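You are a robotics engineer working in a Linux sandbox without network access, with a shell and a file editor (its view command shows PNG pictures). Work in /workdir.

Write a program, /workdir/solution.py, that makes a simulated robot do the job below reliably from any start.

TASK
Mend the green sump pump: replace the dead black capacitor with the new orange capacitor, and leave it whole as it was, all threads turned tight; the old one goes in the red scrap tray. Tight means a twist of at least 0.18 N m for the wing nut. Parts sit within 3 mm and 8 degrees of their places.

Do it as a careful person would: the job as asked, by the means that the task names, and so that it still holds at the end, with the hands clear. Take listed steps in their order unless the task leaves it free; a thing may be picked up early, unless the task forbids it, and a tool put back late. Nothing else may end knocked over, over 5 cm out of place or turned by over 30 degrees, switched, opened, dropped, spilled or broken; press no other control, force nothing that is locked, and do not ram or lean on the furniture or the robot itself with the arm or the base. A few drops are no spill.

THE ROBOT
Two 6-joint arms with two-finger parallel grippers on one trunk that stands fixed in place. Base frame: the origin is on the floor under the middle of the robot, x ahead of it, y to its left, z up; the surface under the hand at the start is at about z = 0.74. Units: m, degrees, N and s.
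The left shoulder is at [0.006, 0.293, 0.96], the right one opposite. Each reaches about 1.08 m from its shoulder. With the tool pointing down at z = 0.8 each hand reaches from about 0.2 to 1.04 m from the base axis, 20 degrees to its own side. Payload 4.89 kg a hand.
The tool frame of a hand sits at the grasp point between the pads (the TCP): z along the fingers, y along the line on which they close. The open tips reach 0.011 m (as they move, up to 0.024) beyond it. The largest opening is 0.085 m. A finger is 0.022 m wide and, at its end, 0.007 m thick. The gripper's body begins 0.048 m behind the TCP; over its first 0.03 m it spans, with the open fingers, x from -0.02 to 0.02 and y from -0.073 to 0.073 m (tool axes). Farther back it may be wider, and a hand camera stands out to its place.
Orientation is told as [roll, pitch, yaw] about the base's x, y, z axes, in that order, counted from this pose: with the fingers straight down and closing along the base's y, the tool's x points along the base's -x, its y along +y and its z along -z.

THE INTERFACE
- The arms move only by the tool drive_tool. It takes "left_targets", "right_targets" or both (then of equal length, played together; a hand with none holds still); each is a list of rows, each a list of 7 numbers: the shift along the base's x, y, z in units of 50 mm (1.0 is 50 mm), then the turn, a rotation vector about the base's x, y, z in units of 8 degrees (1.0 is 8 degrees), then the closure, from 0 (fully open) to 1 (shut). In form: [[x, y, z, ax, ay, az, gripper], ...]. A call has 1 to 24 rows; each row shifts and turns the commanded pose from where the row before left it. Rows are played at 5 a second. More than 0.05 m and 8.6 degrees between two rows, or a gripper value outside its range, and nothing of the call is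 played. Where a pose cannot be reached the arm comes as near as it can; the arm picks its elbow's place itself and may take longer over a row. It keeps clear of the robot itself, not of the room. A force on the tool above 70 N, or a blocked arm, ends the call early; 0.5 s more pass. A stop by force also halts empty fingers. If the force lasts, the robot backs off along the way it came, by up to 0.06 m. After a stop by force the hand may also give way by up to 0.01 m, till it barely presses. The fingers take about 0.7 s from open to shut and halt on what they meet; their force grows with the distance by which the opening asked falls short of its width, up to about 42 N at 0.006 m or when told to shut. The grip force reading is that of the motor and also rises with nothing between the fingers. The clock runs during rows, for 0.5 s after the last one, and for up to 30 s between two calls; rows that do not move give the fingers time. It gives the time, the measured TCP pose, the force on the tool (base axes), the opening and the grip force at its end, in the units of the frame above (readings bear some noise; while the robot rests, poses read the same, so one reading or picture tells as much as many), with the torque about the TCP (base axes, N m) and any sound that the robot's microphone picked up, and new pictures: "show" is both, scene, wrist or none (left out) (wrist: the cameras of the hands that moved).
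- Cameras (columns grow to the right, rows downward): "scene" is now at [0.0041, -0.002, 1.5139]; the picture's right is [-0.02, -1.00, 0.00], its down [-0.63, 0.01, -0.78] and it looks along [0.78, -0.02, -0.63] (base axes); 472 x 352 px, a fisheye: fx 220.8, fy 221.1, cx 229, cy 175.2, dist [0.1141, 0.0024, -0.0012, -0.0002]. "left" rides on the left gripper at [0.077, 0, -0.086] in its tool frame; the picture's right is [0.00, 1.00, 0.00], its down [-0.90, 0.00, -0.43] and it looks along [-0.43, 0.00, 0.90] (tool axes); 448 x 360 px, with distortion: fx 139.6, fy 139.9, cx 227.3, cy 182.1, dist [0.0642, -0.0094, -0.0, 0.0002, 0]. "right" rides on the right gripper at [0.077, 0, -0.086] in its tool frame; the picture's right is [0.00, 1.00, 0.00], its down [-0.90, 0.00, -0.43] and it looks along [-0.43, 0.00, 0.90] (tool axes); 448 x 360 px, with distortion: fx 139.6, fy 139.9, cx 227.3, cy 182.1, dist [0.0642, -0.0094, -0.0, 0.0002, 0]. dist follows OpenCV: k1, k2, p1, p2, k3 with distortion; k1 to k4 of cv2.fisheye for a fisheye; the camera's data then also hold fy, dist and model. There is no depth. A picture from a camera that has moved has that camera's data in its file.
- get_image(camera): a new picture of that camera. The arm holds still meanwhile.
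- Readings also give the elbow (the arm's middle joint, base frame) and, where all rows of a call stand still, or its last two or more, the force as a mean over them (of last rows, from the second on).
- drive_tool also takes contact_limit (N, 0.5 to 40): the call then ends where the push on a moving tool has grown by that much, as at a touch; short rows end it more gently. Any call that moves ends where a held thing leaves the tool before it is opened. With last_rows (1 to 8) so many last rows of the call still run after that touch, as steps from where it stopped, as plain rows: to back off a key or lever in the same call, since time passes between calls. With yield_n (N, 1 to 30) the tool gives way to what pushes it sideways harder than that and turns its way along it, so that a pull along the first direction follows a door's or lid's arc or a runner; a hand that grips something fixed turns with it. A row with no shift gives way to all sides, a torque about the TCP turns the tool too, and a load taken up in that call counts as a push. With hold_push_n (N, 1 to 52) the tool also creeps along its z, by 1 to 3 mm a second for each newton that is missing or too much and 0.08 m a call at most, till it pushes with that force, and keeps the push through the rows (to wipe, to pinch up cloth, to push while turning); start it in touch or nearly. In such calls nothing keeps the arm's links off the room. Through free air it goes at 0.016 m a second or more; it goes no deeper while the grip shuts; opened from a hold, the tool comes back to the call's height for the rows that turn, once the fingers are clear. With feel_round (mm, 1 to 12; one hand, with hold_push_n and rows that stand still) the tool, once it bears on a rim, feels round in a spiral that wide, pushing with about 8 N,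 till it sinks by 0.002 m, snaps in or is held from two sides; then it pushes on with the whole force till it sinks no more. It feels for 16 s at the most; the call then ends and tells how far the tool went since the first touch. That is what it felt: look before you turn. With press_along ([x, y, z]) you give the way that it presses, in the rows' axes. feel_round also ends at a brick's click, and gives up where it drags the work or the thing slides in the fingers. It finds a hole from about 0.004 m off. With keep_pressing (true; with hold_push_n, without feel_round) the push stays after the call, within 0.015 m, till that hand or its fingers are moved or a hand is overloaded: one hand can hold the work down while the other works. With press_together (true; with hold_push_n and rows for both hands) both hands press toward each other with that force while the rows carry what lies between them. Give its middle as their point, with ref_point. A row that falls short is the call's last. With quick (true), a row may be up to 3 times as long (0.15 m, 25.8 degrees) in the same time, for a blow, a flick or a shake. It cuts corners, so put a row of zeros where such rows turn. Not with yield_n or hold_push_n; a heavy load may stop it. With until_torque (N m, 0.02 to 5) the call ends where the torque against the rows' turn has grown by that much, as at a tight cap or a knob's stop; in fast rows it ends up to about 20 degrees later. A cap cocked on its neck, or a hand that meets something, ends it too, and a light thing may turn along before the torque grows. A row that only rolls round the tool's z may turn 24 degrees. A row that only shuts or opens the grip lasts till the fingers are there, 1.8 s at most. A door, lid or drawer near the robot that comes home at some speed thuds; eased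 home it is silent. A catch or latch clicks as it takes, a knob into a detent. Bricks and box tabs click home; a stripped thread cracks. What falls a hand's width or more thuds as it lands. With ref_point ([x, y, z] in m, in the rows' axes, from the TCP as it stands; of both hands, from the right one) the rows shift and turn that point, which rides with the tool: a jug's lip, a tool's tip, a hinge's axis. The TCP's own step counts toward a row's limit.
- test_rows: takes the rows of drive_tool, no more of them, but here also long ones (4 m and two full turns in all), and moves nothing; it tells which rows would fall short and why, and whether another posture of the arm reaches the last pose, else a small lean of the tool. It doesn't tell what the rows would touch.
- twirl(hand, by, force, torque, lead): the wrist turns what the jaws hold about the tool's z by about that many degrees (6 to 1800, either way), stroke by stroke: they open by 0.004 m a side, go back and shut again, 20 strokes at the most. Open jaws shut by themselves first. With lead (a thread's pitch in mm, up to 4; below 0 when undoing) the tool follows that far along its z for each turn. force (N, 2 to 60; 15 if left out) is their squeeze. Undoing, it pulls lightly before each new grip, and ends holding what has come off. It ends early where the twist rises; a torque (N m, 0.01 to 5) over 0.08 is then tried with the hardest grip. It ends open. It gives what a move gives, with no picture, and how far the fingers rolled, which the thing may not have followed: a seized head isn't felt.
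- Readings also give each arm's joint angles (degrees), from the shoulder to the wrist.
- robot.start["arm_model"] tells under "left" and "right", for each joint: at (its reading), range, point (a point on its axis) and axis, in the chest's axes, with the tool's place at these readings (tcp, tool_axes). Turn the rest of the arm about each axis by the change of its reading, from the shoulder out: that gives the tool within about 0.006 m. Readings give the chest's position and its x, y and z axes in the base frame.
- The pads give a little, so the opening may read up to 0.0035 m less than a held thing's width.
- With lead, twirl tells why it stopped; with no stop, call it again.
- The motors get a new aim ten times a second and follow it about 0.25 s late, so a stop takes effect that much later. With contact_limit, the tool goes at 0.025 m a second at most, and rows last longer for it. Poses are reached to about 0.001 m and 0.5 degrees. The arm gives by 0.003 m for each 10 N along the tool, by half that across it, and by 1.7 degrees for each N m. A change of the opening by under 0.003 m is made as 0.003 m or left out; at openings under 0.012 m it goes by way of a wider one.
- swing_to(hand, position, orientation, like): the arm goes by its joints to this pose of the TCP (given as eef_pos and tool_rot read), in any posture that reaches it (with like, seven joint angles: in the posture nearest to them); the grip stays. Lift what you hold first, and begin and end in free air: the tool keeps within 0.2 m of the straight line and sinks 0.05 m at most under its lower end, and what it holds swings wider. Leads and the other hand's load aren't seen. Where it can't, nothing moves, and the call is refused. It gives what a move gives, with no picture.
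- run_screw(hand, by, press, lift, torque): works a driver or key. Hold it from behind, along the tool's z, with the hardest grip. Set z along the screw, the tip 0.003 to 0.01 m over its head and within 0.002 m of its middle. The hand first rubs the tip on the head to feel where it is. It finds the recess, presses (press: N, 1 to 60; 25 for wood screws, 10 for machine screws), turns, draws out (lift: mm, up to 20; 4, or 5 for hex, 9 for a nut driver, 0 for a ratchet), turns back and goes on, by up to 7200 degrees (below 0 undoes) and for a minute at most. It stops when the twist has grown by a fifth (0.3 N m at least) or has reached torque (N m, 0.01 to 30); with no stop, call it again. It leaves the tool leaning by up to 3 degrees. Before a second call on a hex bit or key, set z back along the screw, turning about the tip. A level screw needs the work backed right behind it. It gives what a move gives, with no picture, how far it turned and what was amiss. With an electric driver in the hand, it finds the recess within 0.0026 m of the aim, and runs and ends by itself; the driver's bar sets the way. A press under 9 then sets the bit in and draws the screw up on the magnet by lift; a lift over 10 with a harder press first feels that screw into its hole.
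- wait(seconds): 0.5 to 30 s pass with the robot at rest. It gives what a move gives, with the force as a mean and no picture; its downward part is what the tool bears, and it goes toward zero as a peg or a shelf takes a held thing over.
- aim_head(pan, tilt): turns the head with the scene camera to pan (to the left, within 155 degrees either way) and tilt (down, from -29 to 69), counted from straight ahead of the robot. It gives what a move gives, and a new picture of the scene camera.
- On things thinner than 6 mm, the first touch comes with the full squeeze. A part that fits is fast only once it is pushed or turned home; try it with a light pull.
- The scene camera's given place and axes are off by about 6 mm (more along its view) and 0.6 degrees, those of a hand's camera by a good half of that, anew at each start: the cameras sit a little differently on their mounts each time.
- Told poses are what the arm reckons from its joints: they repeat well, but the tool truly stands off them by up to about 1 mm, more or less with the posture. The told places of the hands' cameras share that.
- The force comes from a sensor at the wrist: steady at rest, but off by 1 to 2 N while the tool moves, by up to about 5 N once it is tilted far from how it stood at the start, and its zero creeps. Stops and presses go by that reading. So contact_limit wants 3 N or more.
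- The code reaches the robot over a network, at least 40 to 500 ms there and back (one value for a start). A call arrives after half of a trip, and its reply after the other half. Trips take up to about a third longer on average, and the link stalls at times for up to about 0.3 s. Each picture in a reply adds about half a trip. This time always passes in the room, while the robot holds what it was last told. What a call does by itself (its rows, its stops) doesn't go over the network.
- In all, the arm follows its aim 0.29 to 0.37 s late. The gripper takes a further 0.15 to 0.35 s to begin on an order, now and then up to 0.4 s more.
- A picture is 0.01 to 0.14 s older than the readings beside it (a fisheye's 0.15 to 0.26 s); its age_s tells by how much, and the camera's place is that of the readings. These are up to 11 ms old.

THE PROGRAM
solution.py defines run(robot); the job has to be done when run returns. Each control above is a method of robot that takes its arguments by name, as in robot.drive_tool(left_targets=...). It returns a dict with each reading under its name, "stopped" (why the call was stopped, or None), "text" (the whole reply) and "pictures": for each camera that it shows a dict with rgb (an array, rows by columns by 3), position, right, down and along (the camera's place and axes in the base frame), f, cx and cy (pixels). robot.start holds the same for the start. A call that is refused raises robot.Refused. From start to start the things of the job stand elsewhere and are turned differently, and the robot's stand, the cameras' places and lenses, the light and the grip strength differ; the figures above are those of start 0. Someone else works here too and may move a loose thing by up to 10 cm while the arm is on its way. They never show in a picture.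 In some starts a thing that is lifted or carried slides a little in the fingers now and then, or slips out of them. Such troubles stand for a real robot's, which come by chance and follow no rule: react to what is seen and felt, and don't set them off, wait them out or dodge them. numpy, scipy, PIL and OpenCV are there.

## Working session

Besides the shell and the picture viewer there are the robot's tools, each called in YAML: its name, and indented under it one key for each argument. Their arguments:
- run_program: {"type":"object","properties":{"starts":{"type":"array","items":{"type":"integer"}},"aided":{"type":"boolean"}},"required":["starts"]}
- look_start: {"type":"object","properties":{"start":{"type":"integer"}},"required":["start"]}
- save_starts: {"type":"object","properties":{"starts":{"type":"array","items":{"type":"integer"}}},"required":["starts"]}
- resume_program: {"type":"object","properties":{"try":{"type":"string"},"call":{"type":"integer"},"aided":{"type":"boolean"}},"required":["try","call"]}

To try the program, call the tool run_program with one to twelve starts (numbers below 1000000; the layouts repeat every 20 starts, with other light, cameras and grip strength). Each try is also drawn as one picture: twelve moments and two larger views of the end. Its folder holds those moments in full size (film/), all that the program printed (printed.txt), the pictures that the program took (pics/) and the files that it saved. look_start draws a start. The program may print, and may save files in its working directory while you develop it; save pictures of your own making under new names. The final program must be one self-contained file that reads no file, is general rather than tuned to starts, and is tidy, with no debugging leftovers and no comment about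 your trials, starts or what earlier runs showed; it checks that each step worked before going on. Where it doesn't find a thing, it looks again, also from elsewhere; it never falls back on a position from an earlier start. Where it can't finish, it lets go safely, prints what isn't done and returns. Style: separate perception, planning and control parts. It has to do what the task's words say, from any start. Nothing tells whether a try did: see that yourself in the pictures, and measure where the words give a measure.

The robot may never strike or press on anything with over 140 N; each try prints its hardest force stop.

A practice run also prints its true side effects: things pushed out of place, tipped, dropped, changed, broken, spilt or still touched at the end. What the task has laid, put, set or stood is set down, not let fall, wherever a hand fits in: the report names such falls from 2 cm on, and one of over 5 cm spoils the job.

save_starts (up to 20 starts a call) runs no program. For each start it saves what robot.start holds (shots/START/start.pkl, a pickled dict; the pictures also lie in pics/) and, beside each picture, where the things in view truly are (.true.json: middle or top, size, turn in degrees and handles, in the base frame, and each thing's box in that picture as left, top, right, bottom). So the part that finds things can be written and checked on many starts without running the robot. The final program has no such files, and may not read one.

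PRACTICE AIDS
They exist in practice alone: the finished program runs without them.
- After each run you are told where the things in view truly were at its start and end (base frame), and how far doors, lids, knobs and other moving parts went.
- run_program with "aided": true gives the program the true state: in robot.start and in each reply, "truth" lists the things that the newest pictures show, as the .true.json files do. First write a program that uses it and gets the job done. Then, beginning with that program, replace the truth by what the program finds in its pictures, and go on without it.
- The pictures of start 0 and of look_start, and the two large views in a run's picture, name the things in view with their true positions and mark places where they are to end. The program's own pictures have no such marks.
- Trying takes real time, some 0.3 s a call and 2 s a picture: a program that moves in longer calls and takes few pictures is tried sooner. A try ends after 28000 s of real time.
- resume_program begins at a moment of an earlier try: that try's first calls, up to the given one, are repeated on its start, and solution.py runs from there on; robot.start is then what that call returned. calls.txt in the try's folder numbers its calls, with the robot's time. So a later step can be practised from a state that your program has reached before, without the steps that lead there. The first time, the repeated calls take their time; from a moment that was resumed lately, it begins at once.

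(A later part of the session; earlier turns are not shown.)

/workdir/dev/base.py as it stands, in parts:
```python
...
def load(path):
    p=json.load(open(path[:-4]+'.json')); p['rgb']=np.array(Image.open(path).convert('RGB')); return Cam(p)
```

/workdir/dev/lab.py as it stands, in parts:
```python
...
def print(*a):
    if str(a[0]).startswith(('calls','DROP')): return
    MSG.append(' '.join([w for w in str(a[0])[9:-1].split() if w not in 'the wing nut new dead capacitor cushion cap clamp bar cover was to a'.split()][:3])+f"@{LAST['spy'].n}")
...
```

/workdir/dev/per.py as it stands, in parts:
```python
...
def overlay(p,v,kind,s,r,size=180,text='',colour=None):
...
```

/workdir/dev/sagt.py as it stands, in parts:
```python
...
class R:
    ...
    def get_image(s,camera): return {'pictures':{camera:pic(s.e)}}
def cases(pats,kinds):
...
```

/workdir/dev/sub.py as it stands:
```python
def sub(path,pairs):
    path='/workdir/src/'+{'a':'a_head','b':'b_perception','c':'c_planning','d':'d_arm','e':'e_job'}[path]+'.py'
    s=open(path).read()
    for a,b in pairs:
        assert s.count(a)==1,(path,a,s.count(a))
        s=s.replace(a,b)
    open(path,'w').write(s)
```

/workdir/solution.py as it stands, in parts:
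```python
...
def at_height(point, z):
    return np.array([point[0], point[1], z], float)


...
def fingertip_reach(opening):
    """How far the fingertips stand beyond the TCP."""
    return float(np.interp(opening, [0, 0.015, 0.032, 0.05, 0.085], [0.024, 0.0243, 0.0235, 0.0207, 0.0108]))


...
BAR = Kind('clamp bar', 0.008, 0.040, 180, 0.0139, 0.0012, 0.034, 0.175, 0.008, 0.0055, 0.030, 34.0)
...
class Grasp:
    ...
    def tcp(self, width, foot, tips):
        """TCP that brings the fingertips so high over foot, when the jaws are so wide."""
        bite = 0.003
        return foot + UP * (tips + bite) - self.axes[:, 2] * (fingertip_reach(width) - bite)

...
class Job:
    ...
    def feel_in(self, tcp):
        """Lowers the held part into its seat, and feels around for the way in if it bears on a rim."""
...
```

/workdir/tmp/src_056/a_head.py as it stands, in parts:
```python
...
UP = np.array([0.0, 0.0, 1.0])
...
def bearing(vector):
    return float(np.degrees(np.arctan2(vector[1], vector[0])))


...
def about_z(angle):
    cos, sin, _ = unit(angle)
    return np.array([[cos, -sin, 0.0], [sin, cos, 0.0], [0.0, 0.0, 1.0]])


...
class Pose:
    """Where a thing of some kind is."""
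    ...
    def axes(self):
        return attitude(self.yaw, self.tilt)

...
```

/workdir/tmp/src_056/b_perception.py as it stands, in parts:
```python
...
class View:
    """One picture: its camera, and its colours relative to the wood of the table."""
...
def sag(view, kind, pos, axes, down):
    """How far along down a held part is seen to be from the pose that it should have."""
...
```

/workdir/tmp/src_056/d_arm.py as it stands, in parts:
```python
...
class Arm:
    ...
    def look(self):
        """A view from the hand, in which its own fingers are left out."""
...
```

```bash
cd /workdir; cat src/a_head.py
```

```text
"""Replaces the run capacitor of the sump pump and puts the pump together again.

The file has four parts: what is known of the robot and the pump, perception (pictures to poses),
planning (grasps, parking places, routes) and control (arm motions and the steps of the job).
Lengths are in metres and angles in degrees, in the robot's base frame unless said otherwise.
"""
from copy import copy
from dataclasses import dataclass, replace
from itertools import chain, permutations, product

import cv2
import numpy as np
from scipy.spatial.transform import Rotation

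# ======================================================================================
# Geometry
# ======================================================================================

UP = np.array([0.0, 0.0, 1.0])


def wrap(angle, period=360.0):
    return (angle + period / 2) % period - period / 2


def unit(angle):
    return np.array([np.cos(np.radians(angle)), np.sin(np.radians(angle)), 0.0])


def bearing(vector):
    return float(np.degrees(np.arctan2(vector[1], vector[0])))


def flat_distance(a, b):
    return float(np.hypot(a[0] - b[0], a[1] - b[1]))


def at_height(point, z):
    return np.array([point[0], point[1], z], float)


def about_z(angle):
    cos, sin, _ = unit(angle)
    return np.array([[cos, -sin, 0.0], [sin, cos, 0.0], [0.0, 0.0, 1.0]])


def attitude(yaw, tilt):
    """Axes of a part that is turned by yaw and has tipped that way by tilt."""
    cos, sin, _ = unit(tilt)
    return about_z(yaw) @ np.array([[cos, 0.0, sin], [0.0, 1.0, 0.0], [-sin, 0.0, cos]])


def tool_axes(yaw, lean=(0.0, 0.0)):
    """Axes of a tool that is rolled by yaw and whose fingers lean along the level vector lean."""
    tilt = Rotation.from_rotvec([lean[1], -lean[0], 0.0], degrees=True).as_matrix()
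    return tilt @ about_z(yaw) @ np.diag([-1.0, 1.0, -1.0])


def ring(radius, *heights, x=0.0, y=0.0):
    return np.array([(x, y, z) + radius * unit(angle) for z in heights for angle in range(0, 360, 20)])


def block(xs, ys, zs):
    return np.array(list(product(xs, ys, zs)), float)


# ======================================================================================
# What is known of the robot and of the pump
# ======================================================================================

TABLE = 0.74
FULL_OPENING = 0.085
ARM_AXIS = {'left': np.array([0.06, 0.42]), 'right': np.array([0.06, -0.42])}
SHOULDER, UPPER_ARM, FOREARM = 0.96, 0.425, 0.392
REST = {'left': np.array([0.36, 0.31, 1.17]), 'right': np.array([0.36, -0.31, 1.17])}
ROLL_RANGE = 168.0
WRIST = 0.242             # from the TCP back to the middle of the wrist
WRIST_ASIDE = 0.134       # from there to the plane of the arm


def fingertip_reach(opening):
    """How far the fingertips stand beyond the TCP."""
    return float(np.interp(opening, [0, 0.015, 0.032, 0.05, 0.085], [0.024, 0.0243, 0.0235, 0.0207, 0.0108]))


@dataclass(frozen=True)
class Kind:
    """Measures of one kind of part. Its yaw is that of the axis along which the pads lie."""
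    name: str
    height: float
    radius: float           # of its footprint
    period: float           # turn after which it looks the same; 0 for a round part
    width: float = 0.0      # between the pads
    tips: float = 0.0       # height of the fingertips over its foot when it is gripped
    opening: float = 0.0    # of the jaws on the way down
    seat: float = 0.0       # height of its foot over the table when it is in the pump
    entry: float = 0.0      # how far over that it first meets the pump
    play: float = 0.0       # a touch within this height of the seat means that it has gone in
    draw: float = 0.0       # straight lift that takes it clear of the pump
    press: float = 0.0      # N with which it is pushed home
    squeeze: float = 0.0    # opening that is asked to grip it; more than 0 for a part that gives


NUT = Kind('wing nut', 0.020, 0.016, 180, 0.0316, 0.0020, 0.048, 0.186, 0.006, 0.0025, 0.030)
COVER = Kind('cover', 0.0893, 0.080, 360, 0.0116, 0.0605, 0.066, 0.132, 0.060, 0.0120, 0.075, 8.0)
BAR = Kind('clamp bar', 0.008, 0.040, 180, 0.0139, 0.0012, 0.034, 0.175, 0.008, 0.0055, 0.030, 34.0)
CAP = Kind('cushion cap', 0.013, 0.020, 0, 0.0389, 0.0015, 0.060, 0.162, 0.009, 0.0040, 0.045, 6.0, 0.036)
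OLD = Kind('dead capacitor', 0.055, 0.015, 0, 0.0297, 0.0260, 0.050, 0.116, 0.020, 0.0100, 0.090)
NEW = Kind('new capacitor', 0.055, 0.015, 0, 0.0297, 0.0260, 0.050, 0.116, 0.020, 0.0100, 0.090, 14.0)
TRAY = Kind('scrap tray', 0.030, 0.088, 180)

STUD_CIRCLE = 0.068
STUD_TURNS = 6.0          # turns of a wing nut between tight and free
PITCH = 0.001
NUT_TIGHT = NUT.seat - STUD_TURNS * PITCH
TIGHT_TORQUE = 0.30       # N m, well over the 0.18 that is asked
DECK = COVER.seat         # height of the open pump's top
LID = 0.057               # height of the cover's flat top over its foot
TRAY_FLOOR = 0.004
TRAY_HALF = np.array([0.052, 0.067])
WORK_AREA = np.array([[-0.42, -0.50], [0.21, 0.355]])     # corners of this job's share of the bench, from the pump


@dataclass(frozen=True)
class Lying:
    """How a part that has tipped over is gripped, and turned toward upright."""
    along: float            # how far from its foot the jaws take it
    tips: float             # height of the fingertips over the floor
    pitches: tuple = ()     # of the hand, at the grip and at the release


# By kind and tilt. The dead capacitor looks much the same standing or lying, and this grip suits both.
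LYING = {NUT: {98: Lying(0.015, -0.0008, (3.0, -62.0)), 180: Lying(0.016, 0.0005, (0.0, -45.0))},
         CAP: {90: Lying(0.009, 0.012, (35.0, -55.0)), 180: Lying(0.0065, 0.001, (35.0, -55.0))},
         NEW: {90: Lying(0.036, 0.004, (35.0, -55.0)), 180: Lying(0.022, 0.025, (35.0, -55.0))},
         OLD: {90: Lying(0.028, 0.004)}}

WING = ((0.0045, 0.002), (0.0075, 0.002), (0.0158, 0.0135), (0.0158, 0.020), (0.011, 0.020), (0.0045, 0.010))
EARS = [STUD_CIRCLE * unit(angle) + 0.048 * UP for angle in (30, 150, 270)]
HANDLE = ((0.033, LID), (0.030, 0.075), (0.020, 0.087), (0.008, 0.091))

# Each part as convex pieces of one colour, from its foot up. The last gives its own colour.
SHAPES = {
    NUT: [('bore', ring(0.0028, 0.0)), ('brass', np.vstack([ring(0.0075, 0.0), ring(0.0055, 0.010)])),
          ('bore', ring(0.0028, 0.010)),
          *(('brass', np.vstack([block((-0.00175, 0.00175), [side * y], [z]) for y, z in WING])) for side in (1, -1))],
    COVER: [('any', np.vstack([ring(0.056, 0.0, LID), *(ear + ring(0.014, 0.0) for ear in EARS)])),
            *(('hole', ear + ring(0.0036, 0.0)) for ear in EARS),
            ('steel', ring(0.047, LID)),
            ('rust', np.vstack([block((-x, x), (-0.0055, 0.0055), [z]) for x, z in HANDLE])),
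            ('white', block((-0.023, 0.023), (0.0095, 0.0375), [LID]))],
    BAR: [('white', np.vstack([ring(0.007, 0.008, x=x) for x in (-0.033, 0.033)]))],
    CAP: [('red', ring(0.0195, 0.0, 0.013))],
    OLD: [('any', ring(0.015, 0.0, 0.060)), ('black', ring(0.014, 0.005, 0.051))],
    NEW: [('orange', np.vstack([ring(0.0125, 0.0, 0.055), ring(0.015, 0.003, 0.052)]))],
    TRAY: [('red', block((-0.055, 0.0, 0.055), (-0.070, 0.0, 0.070), (0.0, 0.030)))],
}


def corners(kind, own=False):
    """All corners of a part's shape, or only those of the pieces that have its own colour."""
    return np.vstack([piece for name, piece in SHAPES[kind] if not own or name == SHAPES[kind][-1][0]])


def foot_height(kind, axes):
    """Height over the floor of the foot of a part that rests on it with these axes."""
    return max(0.0, -(corners(kind) @ axes[2]).min())


@dataclass(eq=False)
class Pose:
    """Where a thing of some kind is."""
    kind: Kind
    pos: np.ndarray = None        # middle of its foot
    yaw: float = 0.0
    tilt: float = 0               # toward its yaw, if it has tipped over

    @property
    def axes(self):
        return attitude(self.yaw, self.tilt)

    def point(self, along):
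        """The point on its axis that is so far from its foot."""
        return self.pos + self.axes[:, 2] * along

    @property
    def corners(self):
        return self.pos + corners(self.kind) @ self.axes.T

    @property
    def middle(self):
        return self.point(self.kind.height / 2)

    @property
    def base(self):
        """The point under its middle on what it rests on."""
        return at_height(self.middle, self.pos[2] - foot_height(self.kind, self.axes))

    @property
    def top(self):
        return self.base[2] + max(self.kind.height, 2 * self.kind.radius if self.tilt % 180 else 0.0)

    @property
    def aloft(self):
        """Tells whether it is in or on the pump, or on another part."""
        return self.base[2] > TABLE + 0.03

    @property
    def period(self):
        return 360 if self.tilt % 180 else self.kind.period


@dataclass(eq=False)
class Part(Pose):
    """A part, where it was last seen, and where it belongs in the pump."""
    home: np.ndarray = None
    fitted: bool = False
    turns: float = 0.0            # of a wing nut, counted from tight

    def adopt(self, pose):
        self.pos, self.yaw, self.tilt = pose.pos, pose.yaw, pose.tilt


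class Failure(Exception):
    """The job can't be finished."""


class Mishap(Exception):
    """A step went wrong and may be tried again."""
```

```bash
cd /workdir; cat > tmp/sagt2.py <<'EOF'
import sys; sys.path.insert(0,'/workdir/dev')
exec(open('/workdir/dev/sagt.py').read().split("if __name__")[0])
def raw(arm): return View(arm.robot.get_image(camera=arm.side)['pictures'][arm.side])
for run,n,out in cases(['056*','057*','049*','050*','051*'],['new capacitor']):
    v=[sag(arm.look(),kind,pos,np.eye(3),-UP)*1000 for arm,kind,pos,t,e in out]
    u=[sag(raw(arm),kind,pos,np.eye(3),-UP)*1000 for arm,kind,pos,t,e in out]
    print(run[4:],n,np.round(v,1),round(v[1]-v[0],1),'| raw',np.round(u,1),round(u[1]-u[0],1),'true',round((out[1][3]-out[0][3])*1000,1) if out[0][3] and out[1][3] else None)
EOF
python3 tmp/sagt2.py; ls runs | tail -30 | cut -c1-3 | sort -u; cat dev/per.py | head -70
```

```text
start176 189 [5.2 2.5] -2.8 | raw [2. 0.] -2.0 true 0.0
start177 182 [2.5 5. ] 2.5 | raw [2. 5.] 3.0 true -0.3
start178 168 [2.3 7.8] 5.5 | raw [-2.  6.] 8.0 true -0.3
start179 172 [-1.5  2.8] 4.2 | raw [-1.2  2.5] 3.8 true -0.2
start180 211 [10.8  2.8] -8.0 | raw [-0.5 -4.8] -4.3 true -0.6
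start181 177 [4. 4.] 0.0 | raw [ 1.2 -2. ] -3.2 true 0.3
start182 188 [-2.5  5.5] 8.0 | raw [-5.5  2. ] 7.5 true 0.1
start183 172 [-2.   5.5] 7.5 | raw [-2.   3.3] 5.2 true 0.1
start190 163 [-0.8  9. ] 9.8 | raw [-1.2 -3.3] -2.0 true -1.1
start191 170 [ 2.8 13. ] 10.3 | raw [ 2.8 12.5] 9.8 true 5.3
start192 164 [2.  5.5] 3.5 | raw [1.8 4.2] 2.5 true 0.0
start193 183 [25.5 23. ] -2.5 | raw [8. 0.] -8.0 true 0.2
start194 172 [1.8 7.3] 5.5 | raw [1.8 5.3] 3.5 true 0.9
start195 173 [15.   7.8] -7.2 | raw [5.  4.5] -0.5 true -0.4
start196 172 [8.  6.2] -1.8 | raw [4.8 3.5] -1.3 true -0.6
start197 169 [6.5 8.8] 2.3 | raw [4.8 6. ] 1.2 true -0.4
start198 163 [0.2 2.5] 2.2 | raw [-0.8  1. ] 1.8 true 0.8
start199 167 [3.8 6.5] 2.8 | raw [3.8 4. ] 0.2 true 0.5
start200 167 [ 9.  13.5] 4.5 | raw [5.5 6.8] 1.3 true -1.0
start201 171 [ 8. 27.] 19.0 | raw [ 5.5 20.5] 15.0 true 15.6
start201 207 [14.  14.8] 0.7 | raw [ 4.5 -2. ] -6.5 true -0.8
start202 185 [9.  7.3] -1.8 | raw [5.8 4.5] -1.2 true -0.2
start203 162 [-1.5  2. ] 3.5 | raw [-2. -2.] 0.0 true -0.1
start204 165 [ 8.  17.5] 9.5 | raw [ 8.5 14. ] 5.5 true 0.6
start204 184 [31.3 16.5] -14.8 | raw [14. 13.] -1.0 true -0.1
start205 178 [ 0.  15.3] 15.3 | raw [0.  0.2] 0.2 true 0.4
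start205 199 [-0.8  9.5] 10.3 | raw [-0.8  0.8] 1.5 true 0.4
start206 169 [3.  7.8] 4.8 | raw [2.3 3. ] 0.7 true -0.1
start207 160 [5.  8.2] 3.2 | raw [5.  6.5] 1.5 true 0.9
start208 165 [-0.2  8. ] 8.3 | raw [-4.   3.5] 7.5 true -0.1
start209 176 [11.  10.8] -0.2 | raw [7.2 4.5] -2.7 true -0.5
051
052
053
054
055
056
057
import sys,time; sys.path.insert(0,'/workdir/dev')
from crops import *
from base import rpy2R
exec(open('/workdir/src/a_head.py').read()); exec(open('/workdir/src/b_perception.py').read())
KINDS={k.name:k for k in (NUT,COVER,BAR,CAP,OLD,NEW,TRAY)}
NAMES = {'wing nut':'wing nut','cover':'cover','clamp bar':'bar','cushion cap':'cushion','dead capacitor':'black','new capacitor':'orange','scrap tray':'tray'}
def things(truth, kind):
    out=[]
    for t in truth:
        if NAMES[kind.name] in t['name']:
            if 'top' in t: p=np.array([*t['top'][:2],TABLE])
            elif kind is COVER: p=np.array([*t['handles'][0][:2],t['foot_top_z'][0]])
            else: p=np.array([*t['centre'][:2],t['foot_top_z'][0]])
            out.append((p,t['yaw']+(180 if kind is COVER else 90 if kind is NUT else 0),t.get('tilt',0)))
    return out
def overlay(p,v,kind,s,r,size=180,text='',colour=None):
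    uv=v.project(s.pos+attitude(s.yaw,s.tilt)@[0,0,kind.height/2]); sc=size/2/r
    base=p['rgb'] if colour is None else np.dstack([(v.colour(colour)*255).astype(np.uint8)]*3)
    im=crop(base,uv,r,sc)
    for n,piece in SHAPES[kind]:
        q=(v.project(s.pos+piece@attitude(s.yaw,s.tilt).T)-uv+r)*sc
        cv2.polylines(im,[cv2.convexHull(np.rint(q*16).astype(np.int32))],True,(0,255,0),1,cv2.LINE_AA,4)
    cv2.putText(im,text,(2,12),0,0.4,(255,255,0),1)
    return im
```

```bash
cd /workdir; cat > tmp/sagt3.py <<'EOF'
import sys; sys.path.insert(0,'/workdir/dev')
exec(open('/workdir/dev/sagt.py').read().split("if __name__")[0])
def raw(arm): return View(arm.robot.get_image(camera=arm.side)['pictures'][arm.side])
rows=[]
for run,n,out in cases(['*_start182','*_start191','*_start201','*_start204','*_start208'],['new capacitor']):
    ims=[]
    for arm,kind,pos,t,e in out:
        v=raw(arm); p=arm.robot.get_image(camera=arm.side)['pictures'][arm.side]
        s=sag(v,kind,pos,np.eye(3),-UP)
        for col in (None,'orange'):
            ims.append(overlay(p,v,kind,Pose(kind,pos-UP*s),50,220,f'{run[9:]} {s*1000:.0f} t{t*1000:.0f}',col))
    rows.append(np.hstack(ims))
cv2.imwrite('/workdir/tmp/sag.png',np.vstack(rows[:6])[...,::-1])
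EOF
python3 tmp/sagt3.py
```

```text
(no output)
```

View /workdir/tmp/sag.png

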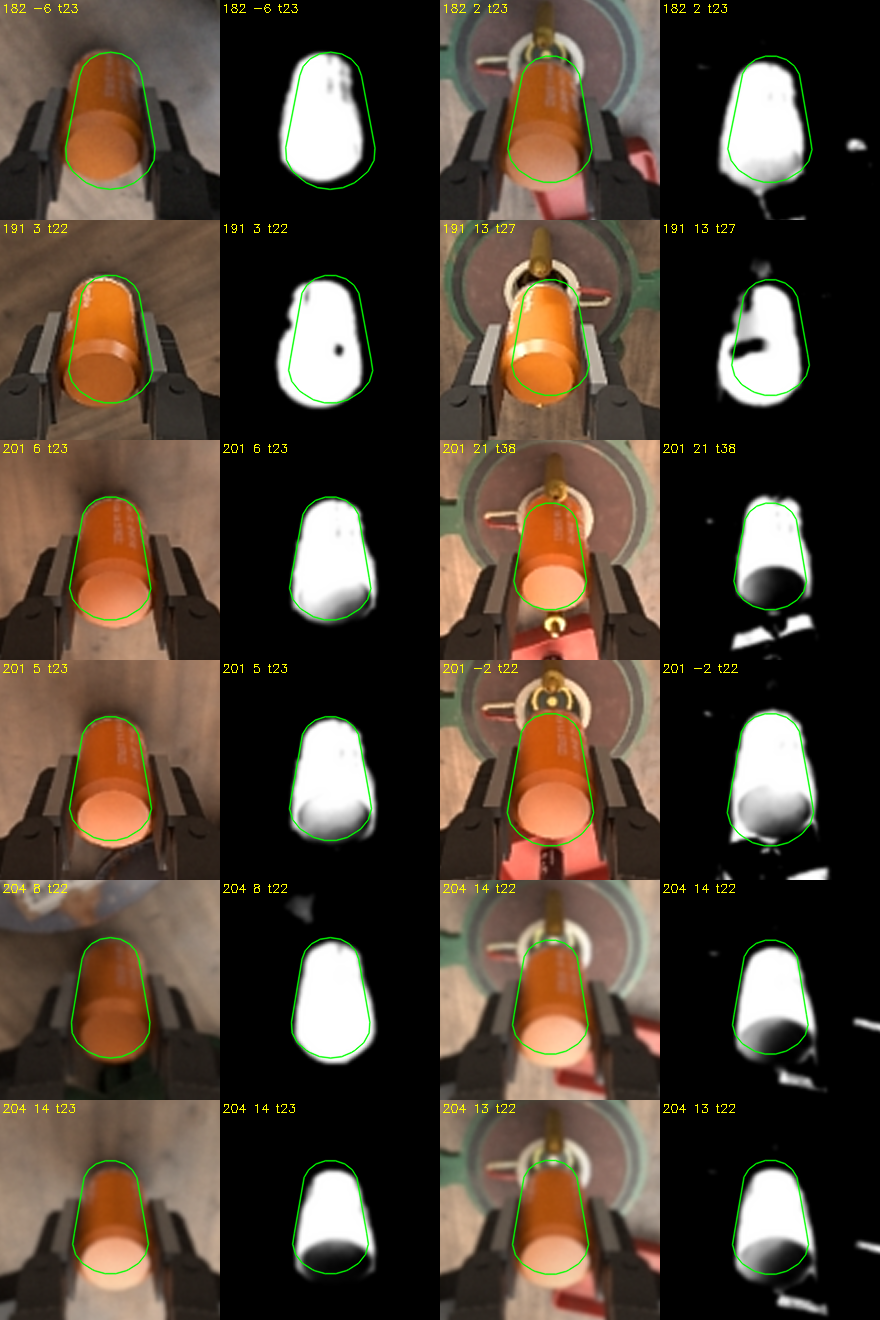

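```bash
cd /workdir; cat > tmp/sagt2.py <<'EOF'
import sys; sys.path.insert(0,'/workdir/dev')
exec(open('/workdir/dev/sagt.py').read().split("if __name__")[0])
def raw(arm): return View(arm.robot.get_image(camera=arm.side)['pictures'][arm.side])
def ax(arm): return about_z(bearing(arm.axes[:,1])-90)
for name in ['new capacitor','cushion cap','wing nut','clamp bar']:
  E=[]
  for run,n,out in cases(['056*','057*','049*','050*','051*'],[name]):
    v=[sag(arm.look(),kind,pos,ax(arm),-UP)*1000 for arm,kind,pos,t,e in out]
    u=[sag(raw(arm),kind,pos,ax(arm),-UP)*1000 for arm,kind,pos,t,e in out]
    if not (out[0][3] and out[1][3]): continue
    tr=(out[1][3]-out[0][3])*1000
    E.append((v[1]-v[0]-tr,u[1]-u[0]-tr,tr))
  E=np.array(E); print(name,len(E))
  for k,l in enumerate(('masked','raw','true')): print('  ',l,np.round(np.percentile(E[:,k],[0,10,25,50,75,90,100]),1))
EOF
time python3 tmp/sagt2.py
```

```text
new capacitor 31
   masked [-19.4  -2.8  -1.8  -0.6   0.6   1.2  11.9]
   raw [-3.1 -2.6 -1.5 -0.7  0.3  0.6 12.2]
   true [-1.1 -0.6 -0.4 -0.1  0.4  0.9 15.6]
cushion cap 27
   masked [-5.4 -4.1 -2.8 -1.   0.2  0.6  3.5]
   raw [-5.8 -4.2 -2.3 -1.1  0.3  1.6  2.5]
   true [-1.  -0.8 -0.2  0.2  0.6  1.2  2.6]
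wing nut 78
   masked [-6.4 -0.4 -0.1  0.4  0.8  1.2  2.3]
   raw [-1.2 -0.4 -0.1  0.5  0.7  1.1  2. ]
   true [-1.2 -0.7 -0.5 -0.1  0.3  0.4  0.6]
clamp bar 26
   masked [-8.  -1.5 -0.6  0.1  0.8  6.9  7.9]
   raw [-9.1 -1.4 -0.4  0.1  0.7  8.1 11.6]
   true [-0.7 -0.5 -0.3 -0.2  0.1  0.3  1. ]
real	0m24.803s
user	0m23.438s
sys	0m1.511s
```

```bash
cd /workdir; cp -r src tmp/src_057; cd dev; python3 - <<'EOF'
from sub import sub
sub('d',[('''    def look(self):
        """A view from the hand, in which its own fingers are left out."""
        view = View(self.robot.get_image(camera=self.side)['pictures'][self.side], self.axes @ self.camera_shift)
        tip = fingertip_reach(self.width)
''','''    def view(self):
        return View(self.robot.get_image(camera=self.side)['pictures'][self.side], self.axes @ self.camera_shift)

    def look(self):
        """A view from the hand, in which its own fingers are left out."""
        view, tip = self.view(), fingertip_reach(self.width)
''')])
sub('e',[('''        return sag(arm.look(), load.part.kind''','''        return sag(arm.view(), load.part.kind'''),
('''    def feel_in(self, tcp):
        """Lowers the held part into its seat, and feels around for the way in if it bears on a rim."""
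        arm, kind = self.arm, self.load.part.kind
        free_force = arm.force
''','''    def feel_in(self, tcp, slide):
        """Lowers the held part into its seat, and feels around for the way in if it bears on a rim.

        The part may have slid down in the fingers, by as much as slide.
        """
        arm, kind = self.arm, self.load.part.kind
        free_force, rim = arm.force, kind.entry + slide
'''),
("beyond=0.007, careful=[kind.entry, 0.0])","beyond=0.007, careful=[rim, slide, 0.0])"),
("if arm.pos[2] - tcp[2] < kind.play:","if arm.pos[2] - tcp[2] < kind.play + slide:"),
("at_height(arm.aim, tcp[2] + kind.entry + 0.003)","at_height(arm.aim, tcp[2] + rim + 0.003)"),
("self.feel_in(tcp + UP * slide if slide > 0.003 and kind is not BAR else tcp)","self.feel_in(tcp, slide if slide > 0.003 and kind is not BAR else 0.0)"),
])
EOF
cd ..; grep -n "feel_in" src/*.py dev/*.py | head -20; cat dev/mk.sh; dev/mk.sh dev; awk 'length>120' solution.py | head
```

```text
src/e_job.py:380:    def feel_in(self, tcp, slide):
src/e_job.py:552:        self.feel_in(tcp, slide if slide > 0.003 and kind is not BAR else 0.0)
dev/acc.py:14:        if T and 'feel_in' in e['tags'] and 'feel_in' not in prev['tags']:
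#!/bin/bash
cd /workdir
S="src/a_head.py src/b_perception.py src/c_planning.py src/d_arm.py src/e_job.py"
case $1 in
 dev) cat $S > solution.py; echo "LAST = {}" >> solution.py; cat dev/dbg.py >> solution.py;;
 drop) cat $S > solution.py; echo "LAST = {}" >> solution.py; cat dev/dbg.py dev/inject.py $2 >> solution.py;;
 lab) cat $S > solution.py; echo "LAST = {}" >> solution.py; cat dev/dbg.py dev/inject.py dev/lab.py $2 >> solution.py;;
 final) cat $S > solution.py;;
esac
python3 -c "import solution" && echo built
built
                tags.append(fr.f_code.co_name); p=fr.f_locals.get('part') or fr.f_locals.get('nut') or fr.f_locals.get('old')
                if part is None and isinstance(p,Part): part=(p.kind.name,None if p.pos is None else p.pos.copy(),p.yaw,p.fitted,p.tilt)
```

```bash
cd /workdir; cat src/c_planning.py
```

```text
# ======================================================================================
# Planning
# ======================================================================================

STEEP = 25.0              # lean from which a hand counts as steep
ALL_PITCHES = (0, 10, -10, 20, -20, 28, -30, 35, -40, -50, -58)     # the camera is low at those above 0


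@dataclass(frozen=True)
class Grasp:
    """How a hand stands at a part: its roll, and its tilt about the line on which the jaws close."""
    side: str
    yaw: float
    pitch: float = 0.0
    tight: bool = False       # for a corner: the jaws open less, and the hand may brush past things

    @property
    def lean(self):
        return self.pitch * unit(self.yaw)[:2]

    @property
    def axes(self):
        return tool_axes(self.yaw, self.lean)

    @property
    def corner(self):
        """How much lower than its middle the corner of a fingertip is."""
        return 0.011 * abs(unit(self.pitch)[1])

    def tcp(self, width, foot, tips):
        """TCP that brings the fingertips so high over foot, when the jaws are so wide."""
        bite = 0.003
        return foot + UP * (tips + bite) - self.axes[:, 2] * (fingertip_reach(width) - bite)

    def snug(self, part):
        """Tells whether the pads meet the part where they should; if not, they catch it as it comes."""
        return not part.period or abs(wrap(self.yaw - part.yaw, 180)) < 1 or part.fitted

    def opening(self, part):
        if self.snug(part) and not self.tight:
            return part.kind.opening
        return np.ptp(part.corners @ self.axes[:, 1]) + (0.010 if self.tight else 0.020)

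    def spans(self, part):
        """Tells whether the jaws open wide enough. Their tips sink as they shut, and must not land on a flat part."""
        opening = self.opening(part)
        sinking = fingertip_reach(0.0) - fingertip_reach(opening)
        return opening <= FULL_OPENING and sinking < part.top - part.base[2] + 0.001

    def on(self, part):
        """TCP at which the jaws are shut on the part. Leaning fingers take a low part with their lower corners."""
        kind, spot, tips = part.kind, part.pos, part.kind.tips
        if part.tilt:
            lying = LYING[kind][part.tilt]
            spot = at_height(part.point(lying.along) if self.snug(part) else part.middle, part.base[2])
            tips = lying.tips
        rise = max(0.0, min(tips, 0.0012) + self.corner - tips)
        ahead = rise * np.sign(self.pitch) * unit(self.yaw)
        return self.tcp(kind.width if self.snug(part) else 0.015, spot + ahead, tips + rise)

    def atop(self, part):
        """TCP at which the shut fingers rest on the part."""
        return self.tcp(0.0, at_height(part.middle, part.corners[:, 2].max()), self.corner)

    def over(self, part):
        """TCP from which the hand looks at the part."""
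        tcp = self.tcp(part.kind.width, at_height(part.middle, part.top), 0.02 + self.corner)
        return within_reach(self.side, tcp, self.axes)


@dataclass(frozen=True)
class Route:
    """The grasps with which a part is taken up and put at its goal."""
    take: Grasp
    put: Grasp
    goal: np.ndarray
    cost: float


def upright(lean):
    """The lean with which a hand travels and rolls: none instead of a steep one."""
    return np.asarray(lean, float) * (np.linalg.norm(lean) < STEEP)


def up_to(pitch):
    return np.arange(-pitch, pitch + 0.1, 1.5)


def first(options):
    return next(filter(None, options), None)


def heading(side, tcp):
    """Tool yaw at which the wrist's last joint stands in the middle of its range."""
    offset = tcp[:2] - ARM_AXIS[side]
    aside = np.degrees(np.arcsin(min(1.0, WRIST_ASIDE / np.linalg.norm(offset))))
    return bearing(offset) + (aside if side == 'left' else -aside)


def arm_joints(side, tcp, axes):
    """The shoulder, the forearm's end, and the wrist's two joints after that."""
    wrist = tcp - WRIST * axes[:, 2]
    plane = heading(side, wrist)
    outward, upward = axes[:, 2] @ unit(plane), axes[2, 2]
    knuckle = wrist + 0.1 * (upward * unit(plane) - outward * UP) / np.hypot(outward, upward)
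    end = knuckle + WRIST_ASIDE * unit(plane + (90 if side == 'left' else -90))
    return at_height(ARM_AXIS[side], SHOULDER), end, knuckle, wrist


def spare_reach(side, tcp, axes):
    """How much farther the arm could stretch at this pose."""
    shoulder, end, _, _ = arm_joints(side, tcp, axes)
    return np.sqrt(max((UPPER_ARM + FOREARM) ** 2 - (end[2] - SHOULDER) ** 2, 0.0)) - flat_distance(end, shoulder)


def within_reach(side, tcp, axes):
    """The point, drawn toward the arm as far as it has to be."""
    offset = np.append(tcp[:2] - ARM_AXIS[side], 0.0)
    return tcp - offset / np.linalg.norm(offset) * max(0.0, 0.006 - spare_reach(side, tcp, axes))


def column(side, tcp, axes, top):
    """Points on the way from tcp up to the height top, as straight as the arm reaches. A steep hand backs out."""
    heights = np.linspace(tcp[2], top, int(np.ceil(max(top - tcp[2], 0.0) / 0.04)) + 1)
    foot = tcp - 0.07 * axes[:, 2] * (-axes[2, 2] < unit(STEEP)[0])
    return [tcp] + [within_reach(side, at_height(foot, z), axes) for z in heights[1:]]


def hand_spheres(opening):
    """Spheres (x, y, z, radius in the tool's frame) that enclose fingers, body and camera."""
    y = opening / 2
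    fingers = [(x, y + 0.004, z, 0.006) for x in (-0.006, 0.006) for z in (0.018, 0.009, 0.0)]
    links = [(0, y + 0.007, -0.012, 0.012), (0, y + 0.014, -0.030, 0.017), (0, 0.028 + y / 2, -0.052, 0.022),
             (0, 0.048, -0.075, 0.022), *((-0.040, 0.005, z, 0.017) for z in (-0.098, -0.120, -0.142))]
    body = [(0, 0, -0.075, 0.028), (0, 0, -0.105, 0.039), (0, 0, -0.140, 0.040), (0, 0, -0.180, 0.043),
            (0.076, 0, -0.104, 0.028), (0.065, 0, -0.130, 0.030)]
    return np.array([(x, side * y, z, r) for x, y, z, r in fingers + links for side in (1, -1)] + body, float)


def arm_spheres(side, tcp, axes):
    """Spheres (x, y, z, radius) that enclose the wrist and the forearm."""
    shoulder, end, knuckle, wrist = arm_joints(side, tcp, axes)
    span = np.linalg.norm(shoulder - end)
    bend = np.degrees(np.arccos(np.clip((FOREARM ** 2 + span ** 2 - UPPER_ARM ** 2) / (2 * FOREARM * span), -1, 1)))
    slope = bend + np.degrees(np.arcsin((SHOULDER - end[2]) / span))
    elbow = end + FOREARM * attitude(bearing(shoulder - end), -slope)[:, 0]
    middles = np.vstack([np.linspace(wrist, knuckle, 3), np.linspace(knuckle, end, 3), np.linspace(end, elbow, 7)])
    return np.column_stack([middles, np.full(len(middles), 0.058)])


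def pillars(part):
    """A part as upright cylinders (offset from its base, radius, height)."""
    kind, along = part.kind, unit(part.yaw)
    if kind is COVER:
        ears = [(part.axes @ ear, 0.012, ear[2]) for ear in EARS]
        return [(0.0, 0.056, LID), *ears, *((x * along, 0.012, kind.height) for x in (-0.022, 0.0, 0.022))]
    if kind is BAR:
        return [(x * along, 0.010, kind.height) for x in np.linspace(-0.032, 0.032, 6)]
    spread = max(kind.height / 2 - 0.013, 0.0) if part.tilt % 180 else 0.0
    return [(x * along, kind.radius + 0.002, part.top - part.base[2]) for x in {-spread, spread}]


def nearest_side(*places):
    """The arm that has less far to go to the farthest of these places."""
    return min(ARM_AXIS, key=lambda side: max(flat_distance(place, ARM_AXIS[side]) for place in places))


def clear_of_other_arm(side, spots):
    return np.linalg.norm(spots[..., :2] - REST['left' if side == 'right' else 'right'][:2], axis=-1) > 0.30


class Bench:
    """What stands on the table, as upright cylinders (x, y, radius, top, bottom), and ways among them."""

    def __init__(self, centre, parts, tray):
        self.centre, self.yaw = centre, 0.0
        self.parts, self.tray = parts, tray
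        self.views = []

    def on_pump(self, x, y, z):
        return self.centre + about_z(self.yaw) @ np.array([x, y, z])

    def stud(self, index, z):
        return self.centre + STUD_CIRCLE * unit(self.yaw + 120 * index) + UP * z

    def in_tray(self, point):
        tray = self.tray
        return tray.pos is not None and bool(np.all(np.abs(about_z(-tray.yaw) @ (point - tray.pos))[:2] < TRAY_HALF))

    def floor(self, point):
        return at_height(point, TABLE + (TRAY_FLOOR if self.in_tray(point) else 0.0))

    def landings(self, part):
        """Where a part may have come to lie: on the table, the cover or the open pump, as (middle, radius)."""
        cover = next(other for other in self.parts if other.kind is COVER)
        places = [(self.centre + (*WORK_AREA.mean(axis=0), 0.0), 0.55)]
        if part.kind in (NUT, BAR, CAP):
            places.append((cover.pos + UP * LID, 0.08))
        if part.kind is not TRAY and not cover.fitted:
            places.append((self.centre + UP * (DECK + 0.02), 0.08))
        return places

    def admits(self, view, seen, part):
        """Tells whether a sighting can be of this part: it is in the work area, and not of some other thing."""
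        others = [other for other in self.parts if other is not part and other.pos is not None]
        if seen.aloft:
            return all(flat_distance(seen.middle, other.middle) > 0.02 for other in others if other.kind is part.kind)
        things = [self.centre + ring(0.058, 0.0, DECK)]
        if part.kind not in (COVER, TRAY):
            things += [other.corners for other in others]
        offset = (seen.middle - self.centre)[:2]
        return bool(np.all((offset > WORK_AREA[0]) & (offset < WORK_AREA[1]))) and not any(
            view.hides(points, seen.base) for points in things)

    def cylinders(self, skip):
        """The pump with its pipe, cord, posts and studs, the next job's things, the parts and the tray's rim."""
        rows = [(*self.on_pump(x, y, 0)[:2], radius, TABLE + top, TABLE) for x, y, radius, top in (
            (0.0, 0.0, 0.062, 0.06), (0.0, 0.0, 0.056, DECK), (0.045, -0.080, 0.024, 0.10), (0.040, 0.066, 0.020, DECK),
            (0.0, 0.033, 0.004, 0.187), (0.0, -0.033, 0.004, 0.187), (0.0, WORK_AREA[1, 1] + 0.27, 0.25, 0.14))]
        for index in range(3):
            x, y, deck = self.stud(index, DECK)
            rows += [(x, y, 0.012, deck, deck - 0.03), (x, y, 0.004, deck + 0.06, deck)]
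        for part in self.parts:
            if part is not skip and part.pos is not None:
                floor = part.base[2]
                rows += [(*(part.base + aside)[:2], radius, floor + top, floor) for aside, radius, top in pillars(part)]
        tray = self.tray
        if tray.pos is not None:
            rim = [(x, y) for x, y in product(np.linspace(-1, 1, 17), repeat=2) if max(abs(x), abs(y)) == 1]
            rim = tray.pos[:2] + (np.array(rim) * TRAY_HALF) @ about_z(tray.yaw)[:2, :2].T
            rows += [(x, y, 0.004, TABLE + TRAY.height, TABLE) for x, y in rim] + [(*tray.pos[:2], 0.06, 0.0, 0.0)]
        return np.array(rows)

    @staticmethod
    def clearance(side, tcp, axes, opening, cylinders):
        """Least gap between the hand and the cylinders, or between the arm and these or the table."""
        hand, arm = hand_spheres(opening), arm_spheres(side, tcp, axes)
        spheres = np.vstack([np.column_stack([tcp + hand[:, :3] @ axes.T, hand[:, 3]]), arm])
        aside = np.linalg.norm(spheres[:, None, :2] - cylinders[:, :2], axis=2) - cylinders[:, 2]
        above = np.maximum(spheres[:, 2:3] - cylinders[:, 3], cylinders[:, 4] - spheres[:, 2:3])
        gaps = np.hypot(np.maximum(aside, 0), np.maximum(above, 0)) + np.minimum(np.maximum(aside, above), 0)
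        return float((gaps - spheres[:, 3:]).min(initial=(arm[:, 2] - arm[:, 3]).min() - TABLE))

    def cruise_height(self, start, goal, hang, skip):
        """TCP height at which the hand, and a load that hangs so far below it, clears the way."""
        cylinders = self.cylinders(skip)
        way = np.linspace(start[:2], goal[:2], 30)
        aside = np.linalg.norm(way[:, None] - cylinders[:, :2], axis=2).min(axis=0) - cylinders[:, 2]
        top = cylinders[aside < 0.11, 3].max(initial=TABLE + 0.02)
        return max(top + 0.015 + hang, min(start[2], goal[2]))

    def cramped(self, side, points, axes, opening, skip):
        """Tells whether the hand passes close by something at one of these points."""
        cylinders = self.cylinders(skip)
        return any(self.clearance(side, point, axes, opening, cylinders) < 0.012 for point in points)

    def room_to_roll(self, part, grasp, start, end):
        """Tells whether the hand can roll from start to end over the part. The leaflet stands behind the pump."""
        if part.fitted:
            return True
        tcp, cylinders = grasp.over(part), self.cylinders(part)
        return (part.aloft or part.pos[0] < self.centre[0] + 0.03) and all(
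            self.clearance(grasp.side, tcp, tool_axes(yaw, grasp.lean), part.kind.opening, cylinders) > 0.008
            for yaw in np.linspace(start, end, 13))

    def rate(self, grasp, part, tcp, floor, opening):
        """Cost of this grasp at this TCP, over a floor of this height or else in the pump. None if it can't be done."""
        axes = grasp.axes
        if abs(wrap(grasp.yaw - heading(grasp.side, tcp - WRIST * axes[:, 2]))) > ROLL_RANGE - 12:
            return None
        if spare_reach(grasp.side, tcp + UP * (0.05 if floor else part.kind.draw), axes) < 0.008:
            return None
        if not floor:
            return abs(grasp.pitch)
        cylinders = self.cylinders(part)
        cylinders = cylinders[cylinders[:, 3] > floor + (0.012 if floor > TABLE + 0.03 else 0.0)]
        if tcp[0] - WRIST * axes[0, 2] > self.centre[0] + WORK_AREA[1, 0] + 0.04:
            return None
        room = 1.0
        shutting = [(tcp, opening - by) for by in (0.0, 0.01, 0.02)]
        descent = [(point, opening) for point in column(grasp.side, tcp + UP * 0.04, axes, TABLE + 0.27)]
        for point, width in shutting + descent:
            room = min(room, self.clearance(grasp.side, point, axes, width, cylinders))
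            if room < (-0.005 if grasp.tight else 0.003):
                return None
        camera_away = 3 * (1 - unit(grasp.yaw)[0]) if tcp[0] > self.centre[0] - 0.05 else 0.0
        return abs(grasp.pitch) + camera_away + 1000 * max(0.0, 0.025 - room)

    def yaws(self, part, in_pump):
        """Tool yaws at which the jaws fit the part, in the pump or as it is on the table."""
        if part.kind is NUT and in_pump:
            return [bearing(part.home - self.centre) + turn + flip for turn in (0, -20, 20) for flip in (0, 180)]
        if in_pump:
            return [self.yaw + 90, self.yaw - 90]
        return [part.yaw, part.yaw + 180] if part.period else list(np.arange(-180.0, 180.0, 15.0))

    def rated(self, part, grasps):
        """Those of the grasps with which the part can be taken up, with their costs."""
        floor = None if part.fitted else part.base[2]
        costs = [(self.rate(grasp, part, grasp.on(part), floor, grasp.opening(part)), grasp)
                 for grasp in grasps if grasp.spans(part)]
        return [(cost + 30 * (not grasp.snug(part)), grasp) for cost, grasp in costs if cost is not None]

    def best_route(self, part, takes, puts, goal, tips, facing=(0.0, 180.0)):
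        """Cheapest route from one of the rated grasps takes to one of the grasps puts; None if there is none.

        The part has to end with the yaw that facing gives, within the margin that it gives.
        """
        routes = []
        floor = None if goal is part.home else goal[2]
        for put in puts if takes else ():
            tcp = put.tcp(part.kind.width, goal, max(tips, put.corner))
            put_cost = self.rate(put, part, tcp, floor, part.kind.opening)
            for take_cost, take in takes if put_cost is not None else ():
                turn = wrap(put.yaw - take.yaw)
                if abs(wrap(part.yaw + turn - facing[0])) <= facing[1]:
                    cost = take_cost + put_cost + abs(turn) / 200 + abs(wrap(take.yaw)) / 2000
                    routes.append(Route(take, put, goal, cost))
        return min(routes, key=lambda route: route.cost, default=None)

    def plan_transfer(self, side, part, goal, pitches, snug=True, tight=False):
        """Route on which the part keeps its tilt, with the hand as upright as can be."""
        best, facing = None, (0.0, 180.0)
        take_yaws = self.yaws(part, part.fitted) if snug else part.yaw + np.arange(0.0, 360.0, 15.0)
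        put_yaws = self.yaws(part, True) if goal is part.home else take_yaws[0] + np.arange(0.0, 360.0, 15.0)
        if part.kind is COVER and goal is part.home:
            facing = (self.yaw + 90, 90.0)
        elif part.tilt and part.period and part.kind is not OLD and snug:
            facing = (bearing(goal - self.centre), 30.0)
        for pitch in sorted(pitches, key=abs):
            if best and best.cost <= 2 * abs(pitch):
                break
            takes = self.rated(part, [Grasp(side, yaw, pitch, tight) for yaw in take_yaws])
            puts = [Grasp(side, yaw, pitch) for yaw in put_yaws]
            route = self.best_route(part, takes, puts, goal, 0.0 if part.tilt else part.kind.tips, facing)
            if route and (best is None or route.cost < best.cost):
                best = route
        return best

    def plan_righting(self, side, part, goal):
        """Route on which a part that has tipped over is turned toward upright."""
        lying = LYING[part.kind][part.tilt] if part.tilt else None
        if not lying or not lying.pitches or part.aloft:
            return None
        yaws = [part.yaw + 180] if part.tilt % 180 else self.yaws(part, False)
        takes = self.rated(part, [Grasp(side, yaw, lying.pitches[0]) for yaw in yaws])
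        turns = [sign * turn for turn in (90, 70, 110, 50, 130) for sign in (1, -1)]
        puts = [Grasp(side, heading(side, goal) + turn, lying.pitches[1]) for turn in turns]
        return self.best_route(part, takes, puts, goal, 0.0)

    def plan_parking(self, part, sides, next_side):
        """Route by which one of these arms brings the part to where the next one can take it.

        Best is a route that rights it. For a part in a tight corner, any grip with a leaning hand will do.
        """
        options = [(side, place) for side in sides for place in self.parking_places(part, {side, next_side})]
        route = (first(self.plan_righting(side, part, place) for side, place in options)
                 or first(self.plan_transfer(side, part, place, up_to(12 if part.fitted else 24))
                          for side, place in options))
        if route or part.fitted:
            return route
        return first(self.plan_transfer(side, part, place, ALL_PITCHES, part.kind in (CAP, COVER), tight)
                     for tight in (False, True) for side, place in options)

    def plan_dragging(self, part, sides):
        """Grasp with which shut fingers, pressed on a part, draw it out of a corner, and the shift; or None."""
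        cylinders = self.cylinders(part)

        def room(shift):
            return min(np.min(np.linalg.norm((part.base + aside + shift)[:2] - cylinders[:, :2], axis=1)
                              - cylinders[:, 2]) - radius for aside, radius, _ in pillars(part))

        def cost(grasp, shift):
            way = np.linspace(grasp.atop(part), grasp.atop(part) + shift, 3)
            costs = [self.rate(grasp, part, tcp, part.base[2], 0.0) for tcp in way]
            return np.inf if None in costs else sum(costs) - 2.5 * abs(grasp.pitch)

        shifts = [length * unit(angle) for length in (0.07, 0.12) for angle in range(0, 360, 15)]
        shifts = [shift for shift in shifts
                  if min(room(shift * share) for share in np.linspace(0.1, 1.0, 10)) > min(room(0.0), 0.0) - 0.002]
        grasps = [Grasp(*stance, tight=True) for stance in product(sides, range(0, 360, 30), ALL_PITCHES)]
        for shift in sorted(shifts, key=lambda shift: 0.1 * shift[0] - min(room(shift), 0.05))[:8]:
            grasp = min(grasps, key=lambda grasp: cost(grasp, shift))
            if cost(grasp, shift) < np.inf:
                return grasp, shift
        return None

    def plan_set_down(self, part, grasp, places):
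        """Route to the first of these places that a part which is held with this grasp can be brought to."""
        puts = [Grasp(grasp.side, grasp.yaw + turn, grasp.pitch) for turn in np.arange(0.0, 360.0, 15.0)]
        tips = 0.0 if part.tilt else part.kind.tips
        return first(self.best_route(part, [(0.0, grasp)], puts, place, tips) for place in places)

    def pump_grasp(self, side, part):
        """The most upright grasp with which the hand reaches a part in the pump."""
        yaws = sorted(self.yaws(part, True), key=lambda yaw: abs(wrap(yaw - heading(side, part.home))))
        for pitch, yaw in product(np.arange(0.0, 18.1, 1.5), yaws):
            grasp = Grasp(side, yaw, pitch)
            if self.rate(grasp, part, grasp.tcp(part.kind.width, part.home, part.kind.tips), None, 0.0) is not None:
                return grasp
        raise Failure(f'the {part.kind.name} is out of reach')

    def parking_places(self, part, sides):
        """Bare spots between the robot and the pump that the hands named reach, the best first."""
        grid = np.mgrid[-0.30:0.031:0.01, -0.30:0.301:0.01].reshape(2, -1).T
        spots = self.centre[:2] + grid
        usable = spots[:, 0] > 0.30
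        for side in sides:
            usable &= np.abs(np.linalg.norm(spots - ARM_AXIS[side], axis=1) - 0.59) < 0.23
            usable &= clear_of_other_arm(side, spots)
        crowding = np.zeros(len(spots))
        for x, y, radius, top, _ in self.cylinders(part):
            gap = np.hypot(spots[:, 0] - x, spots[:, 1] - y) - radius
            wanted = max(0.125 if top > TABLE + 0.10 else 0.06, part.kind.radius + 0.035)
            usable &= gap > part.kind.radius + 0.015
            crowding = np.maximum(crowding, wanted - gap)
        footprint = np.vstack([ring(radius, TABLE) for radius in np.linspace(0.0, part.kind.radius + 0.04, 4)])
        spots, grid, crowding = spots[usable], grid[usable], crowding[usable]
        points = np.pad(spots, ((0, 0), (0, 1)))[:, None] + footprint
        strange = 1 - np.any([view.shows('wood', points) for view in self.views], axis=0).mean(axis=1)
        own_side = np.mean([ARM_AXIS[side] for side in sides], axis=0)
        cost = np.linalg.norm(grid, axis=1) + 0.3 * np.linalg.norm(spots - own_side, axis=1)
        places = []
        for spot in spots[np.argsort(cost + 20 * crowding + 2 * np.maximum(strange - 0.05, 0.0))]:
            if len(places) < 5 and all(flat_distance(spot, place) > 0.06 for place in places):
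                places.append(at_height(spot, TABLE))
        return places

    def lookouts(self, side, near):
        """Poses (TCP, yaw) high over the bench from which to search it, beginning over near."""
        offsets = ((0.02, 0.0), (-0.10, -0.19), (-0.10, 0.19), (0.08, 0.20), (0.08, -0.20), (-0.22, 0.0))
        spots = [near[:2] + (0.0, y) for y in (0.05, -0.05)] + [self.centre[:2] + offset for offset in offsets]
        spots = [within_reach(side, at_height(spot, TABLE + 0.31), tool_axes(0.0)) for spot in spots]
        return [(spot, yaw) for yaw in (0.0, 150.0) for spot in spots if clear_of_other_arm(side, spot)]
```

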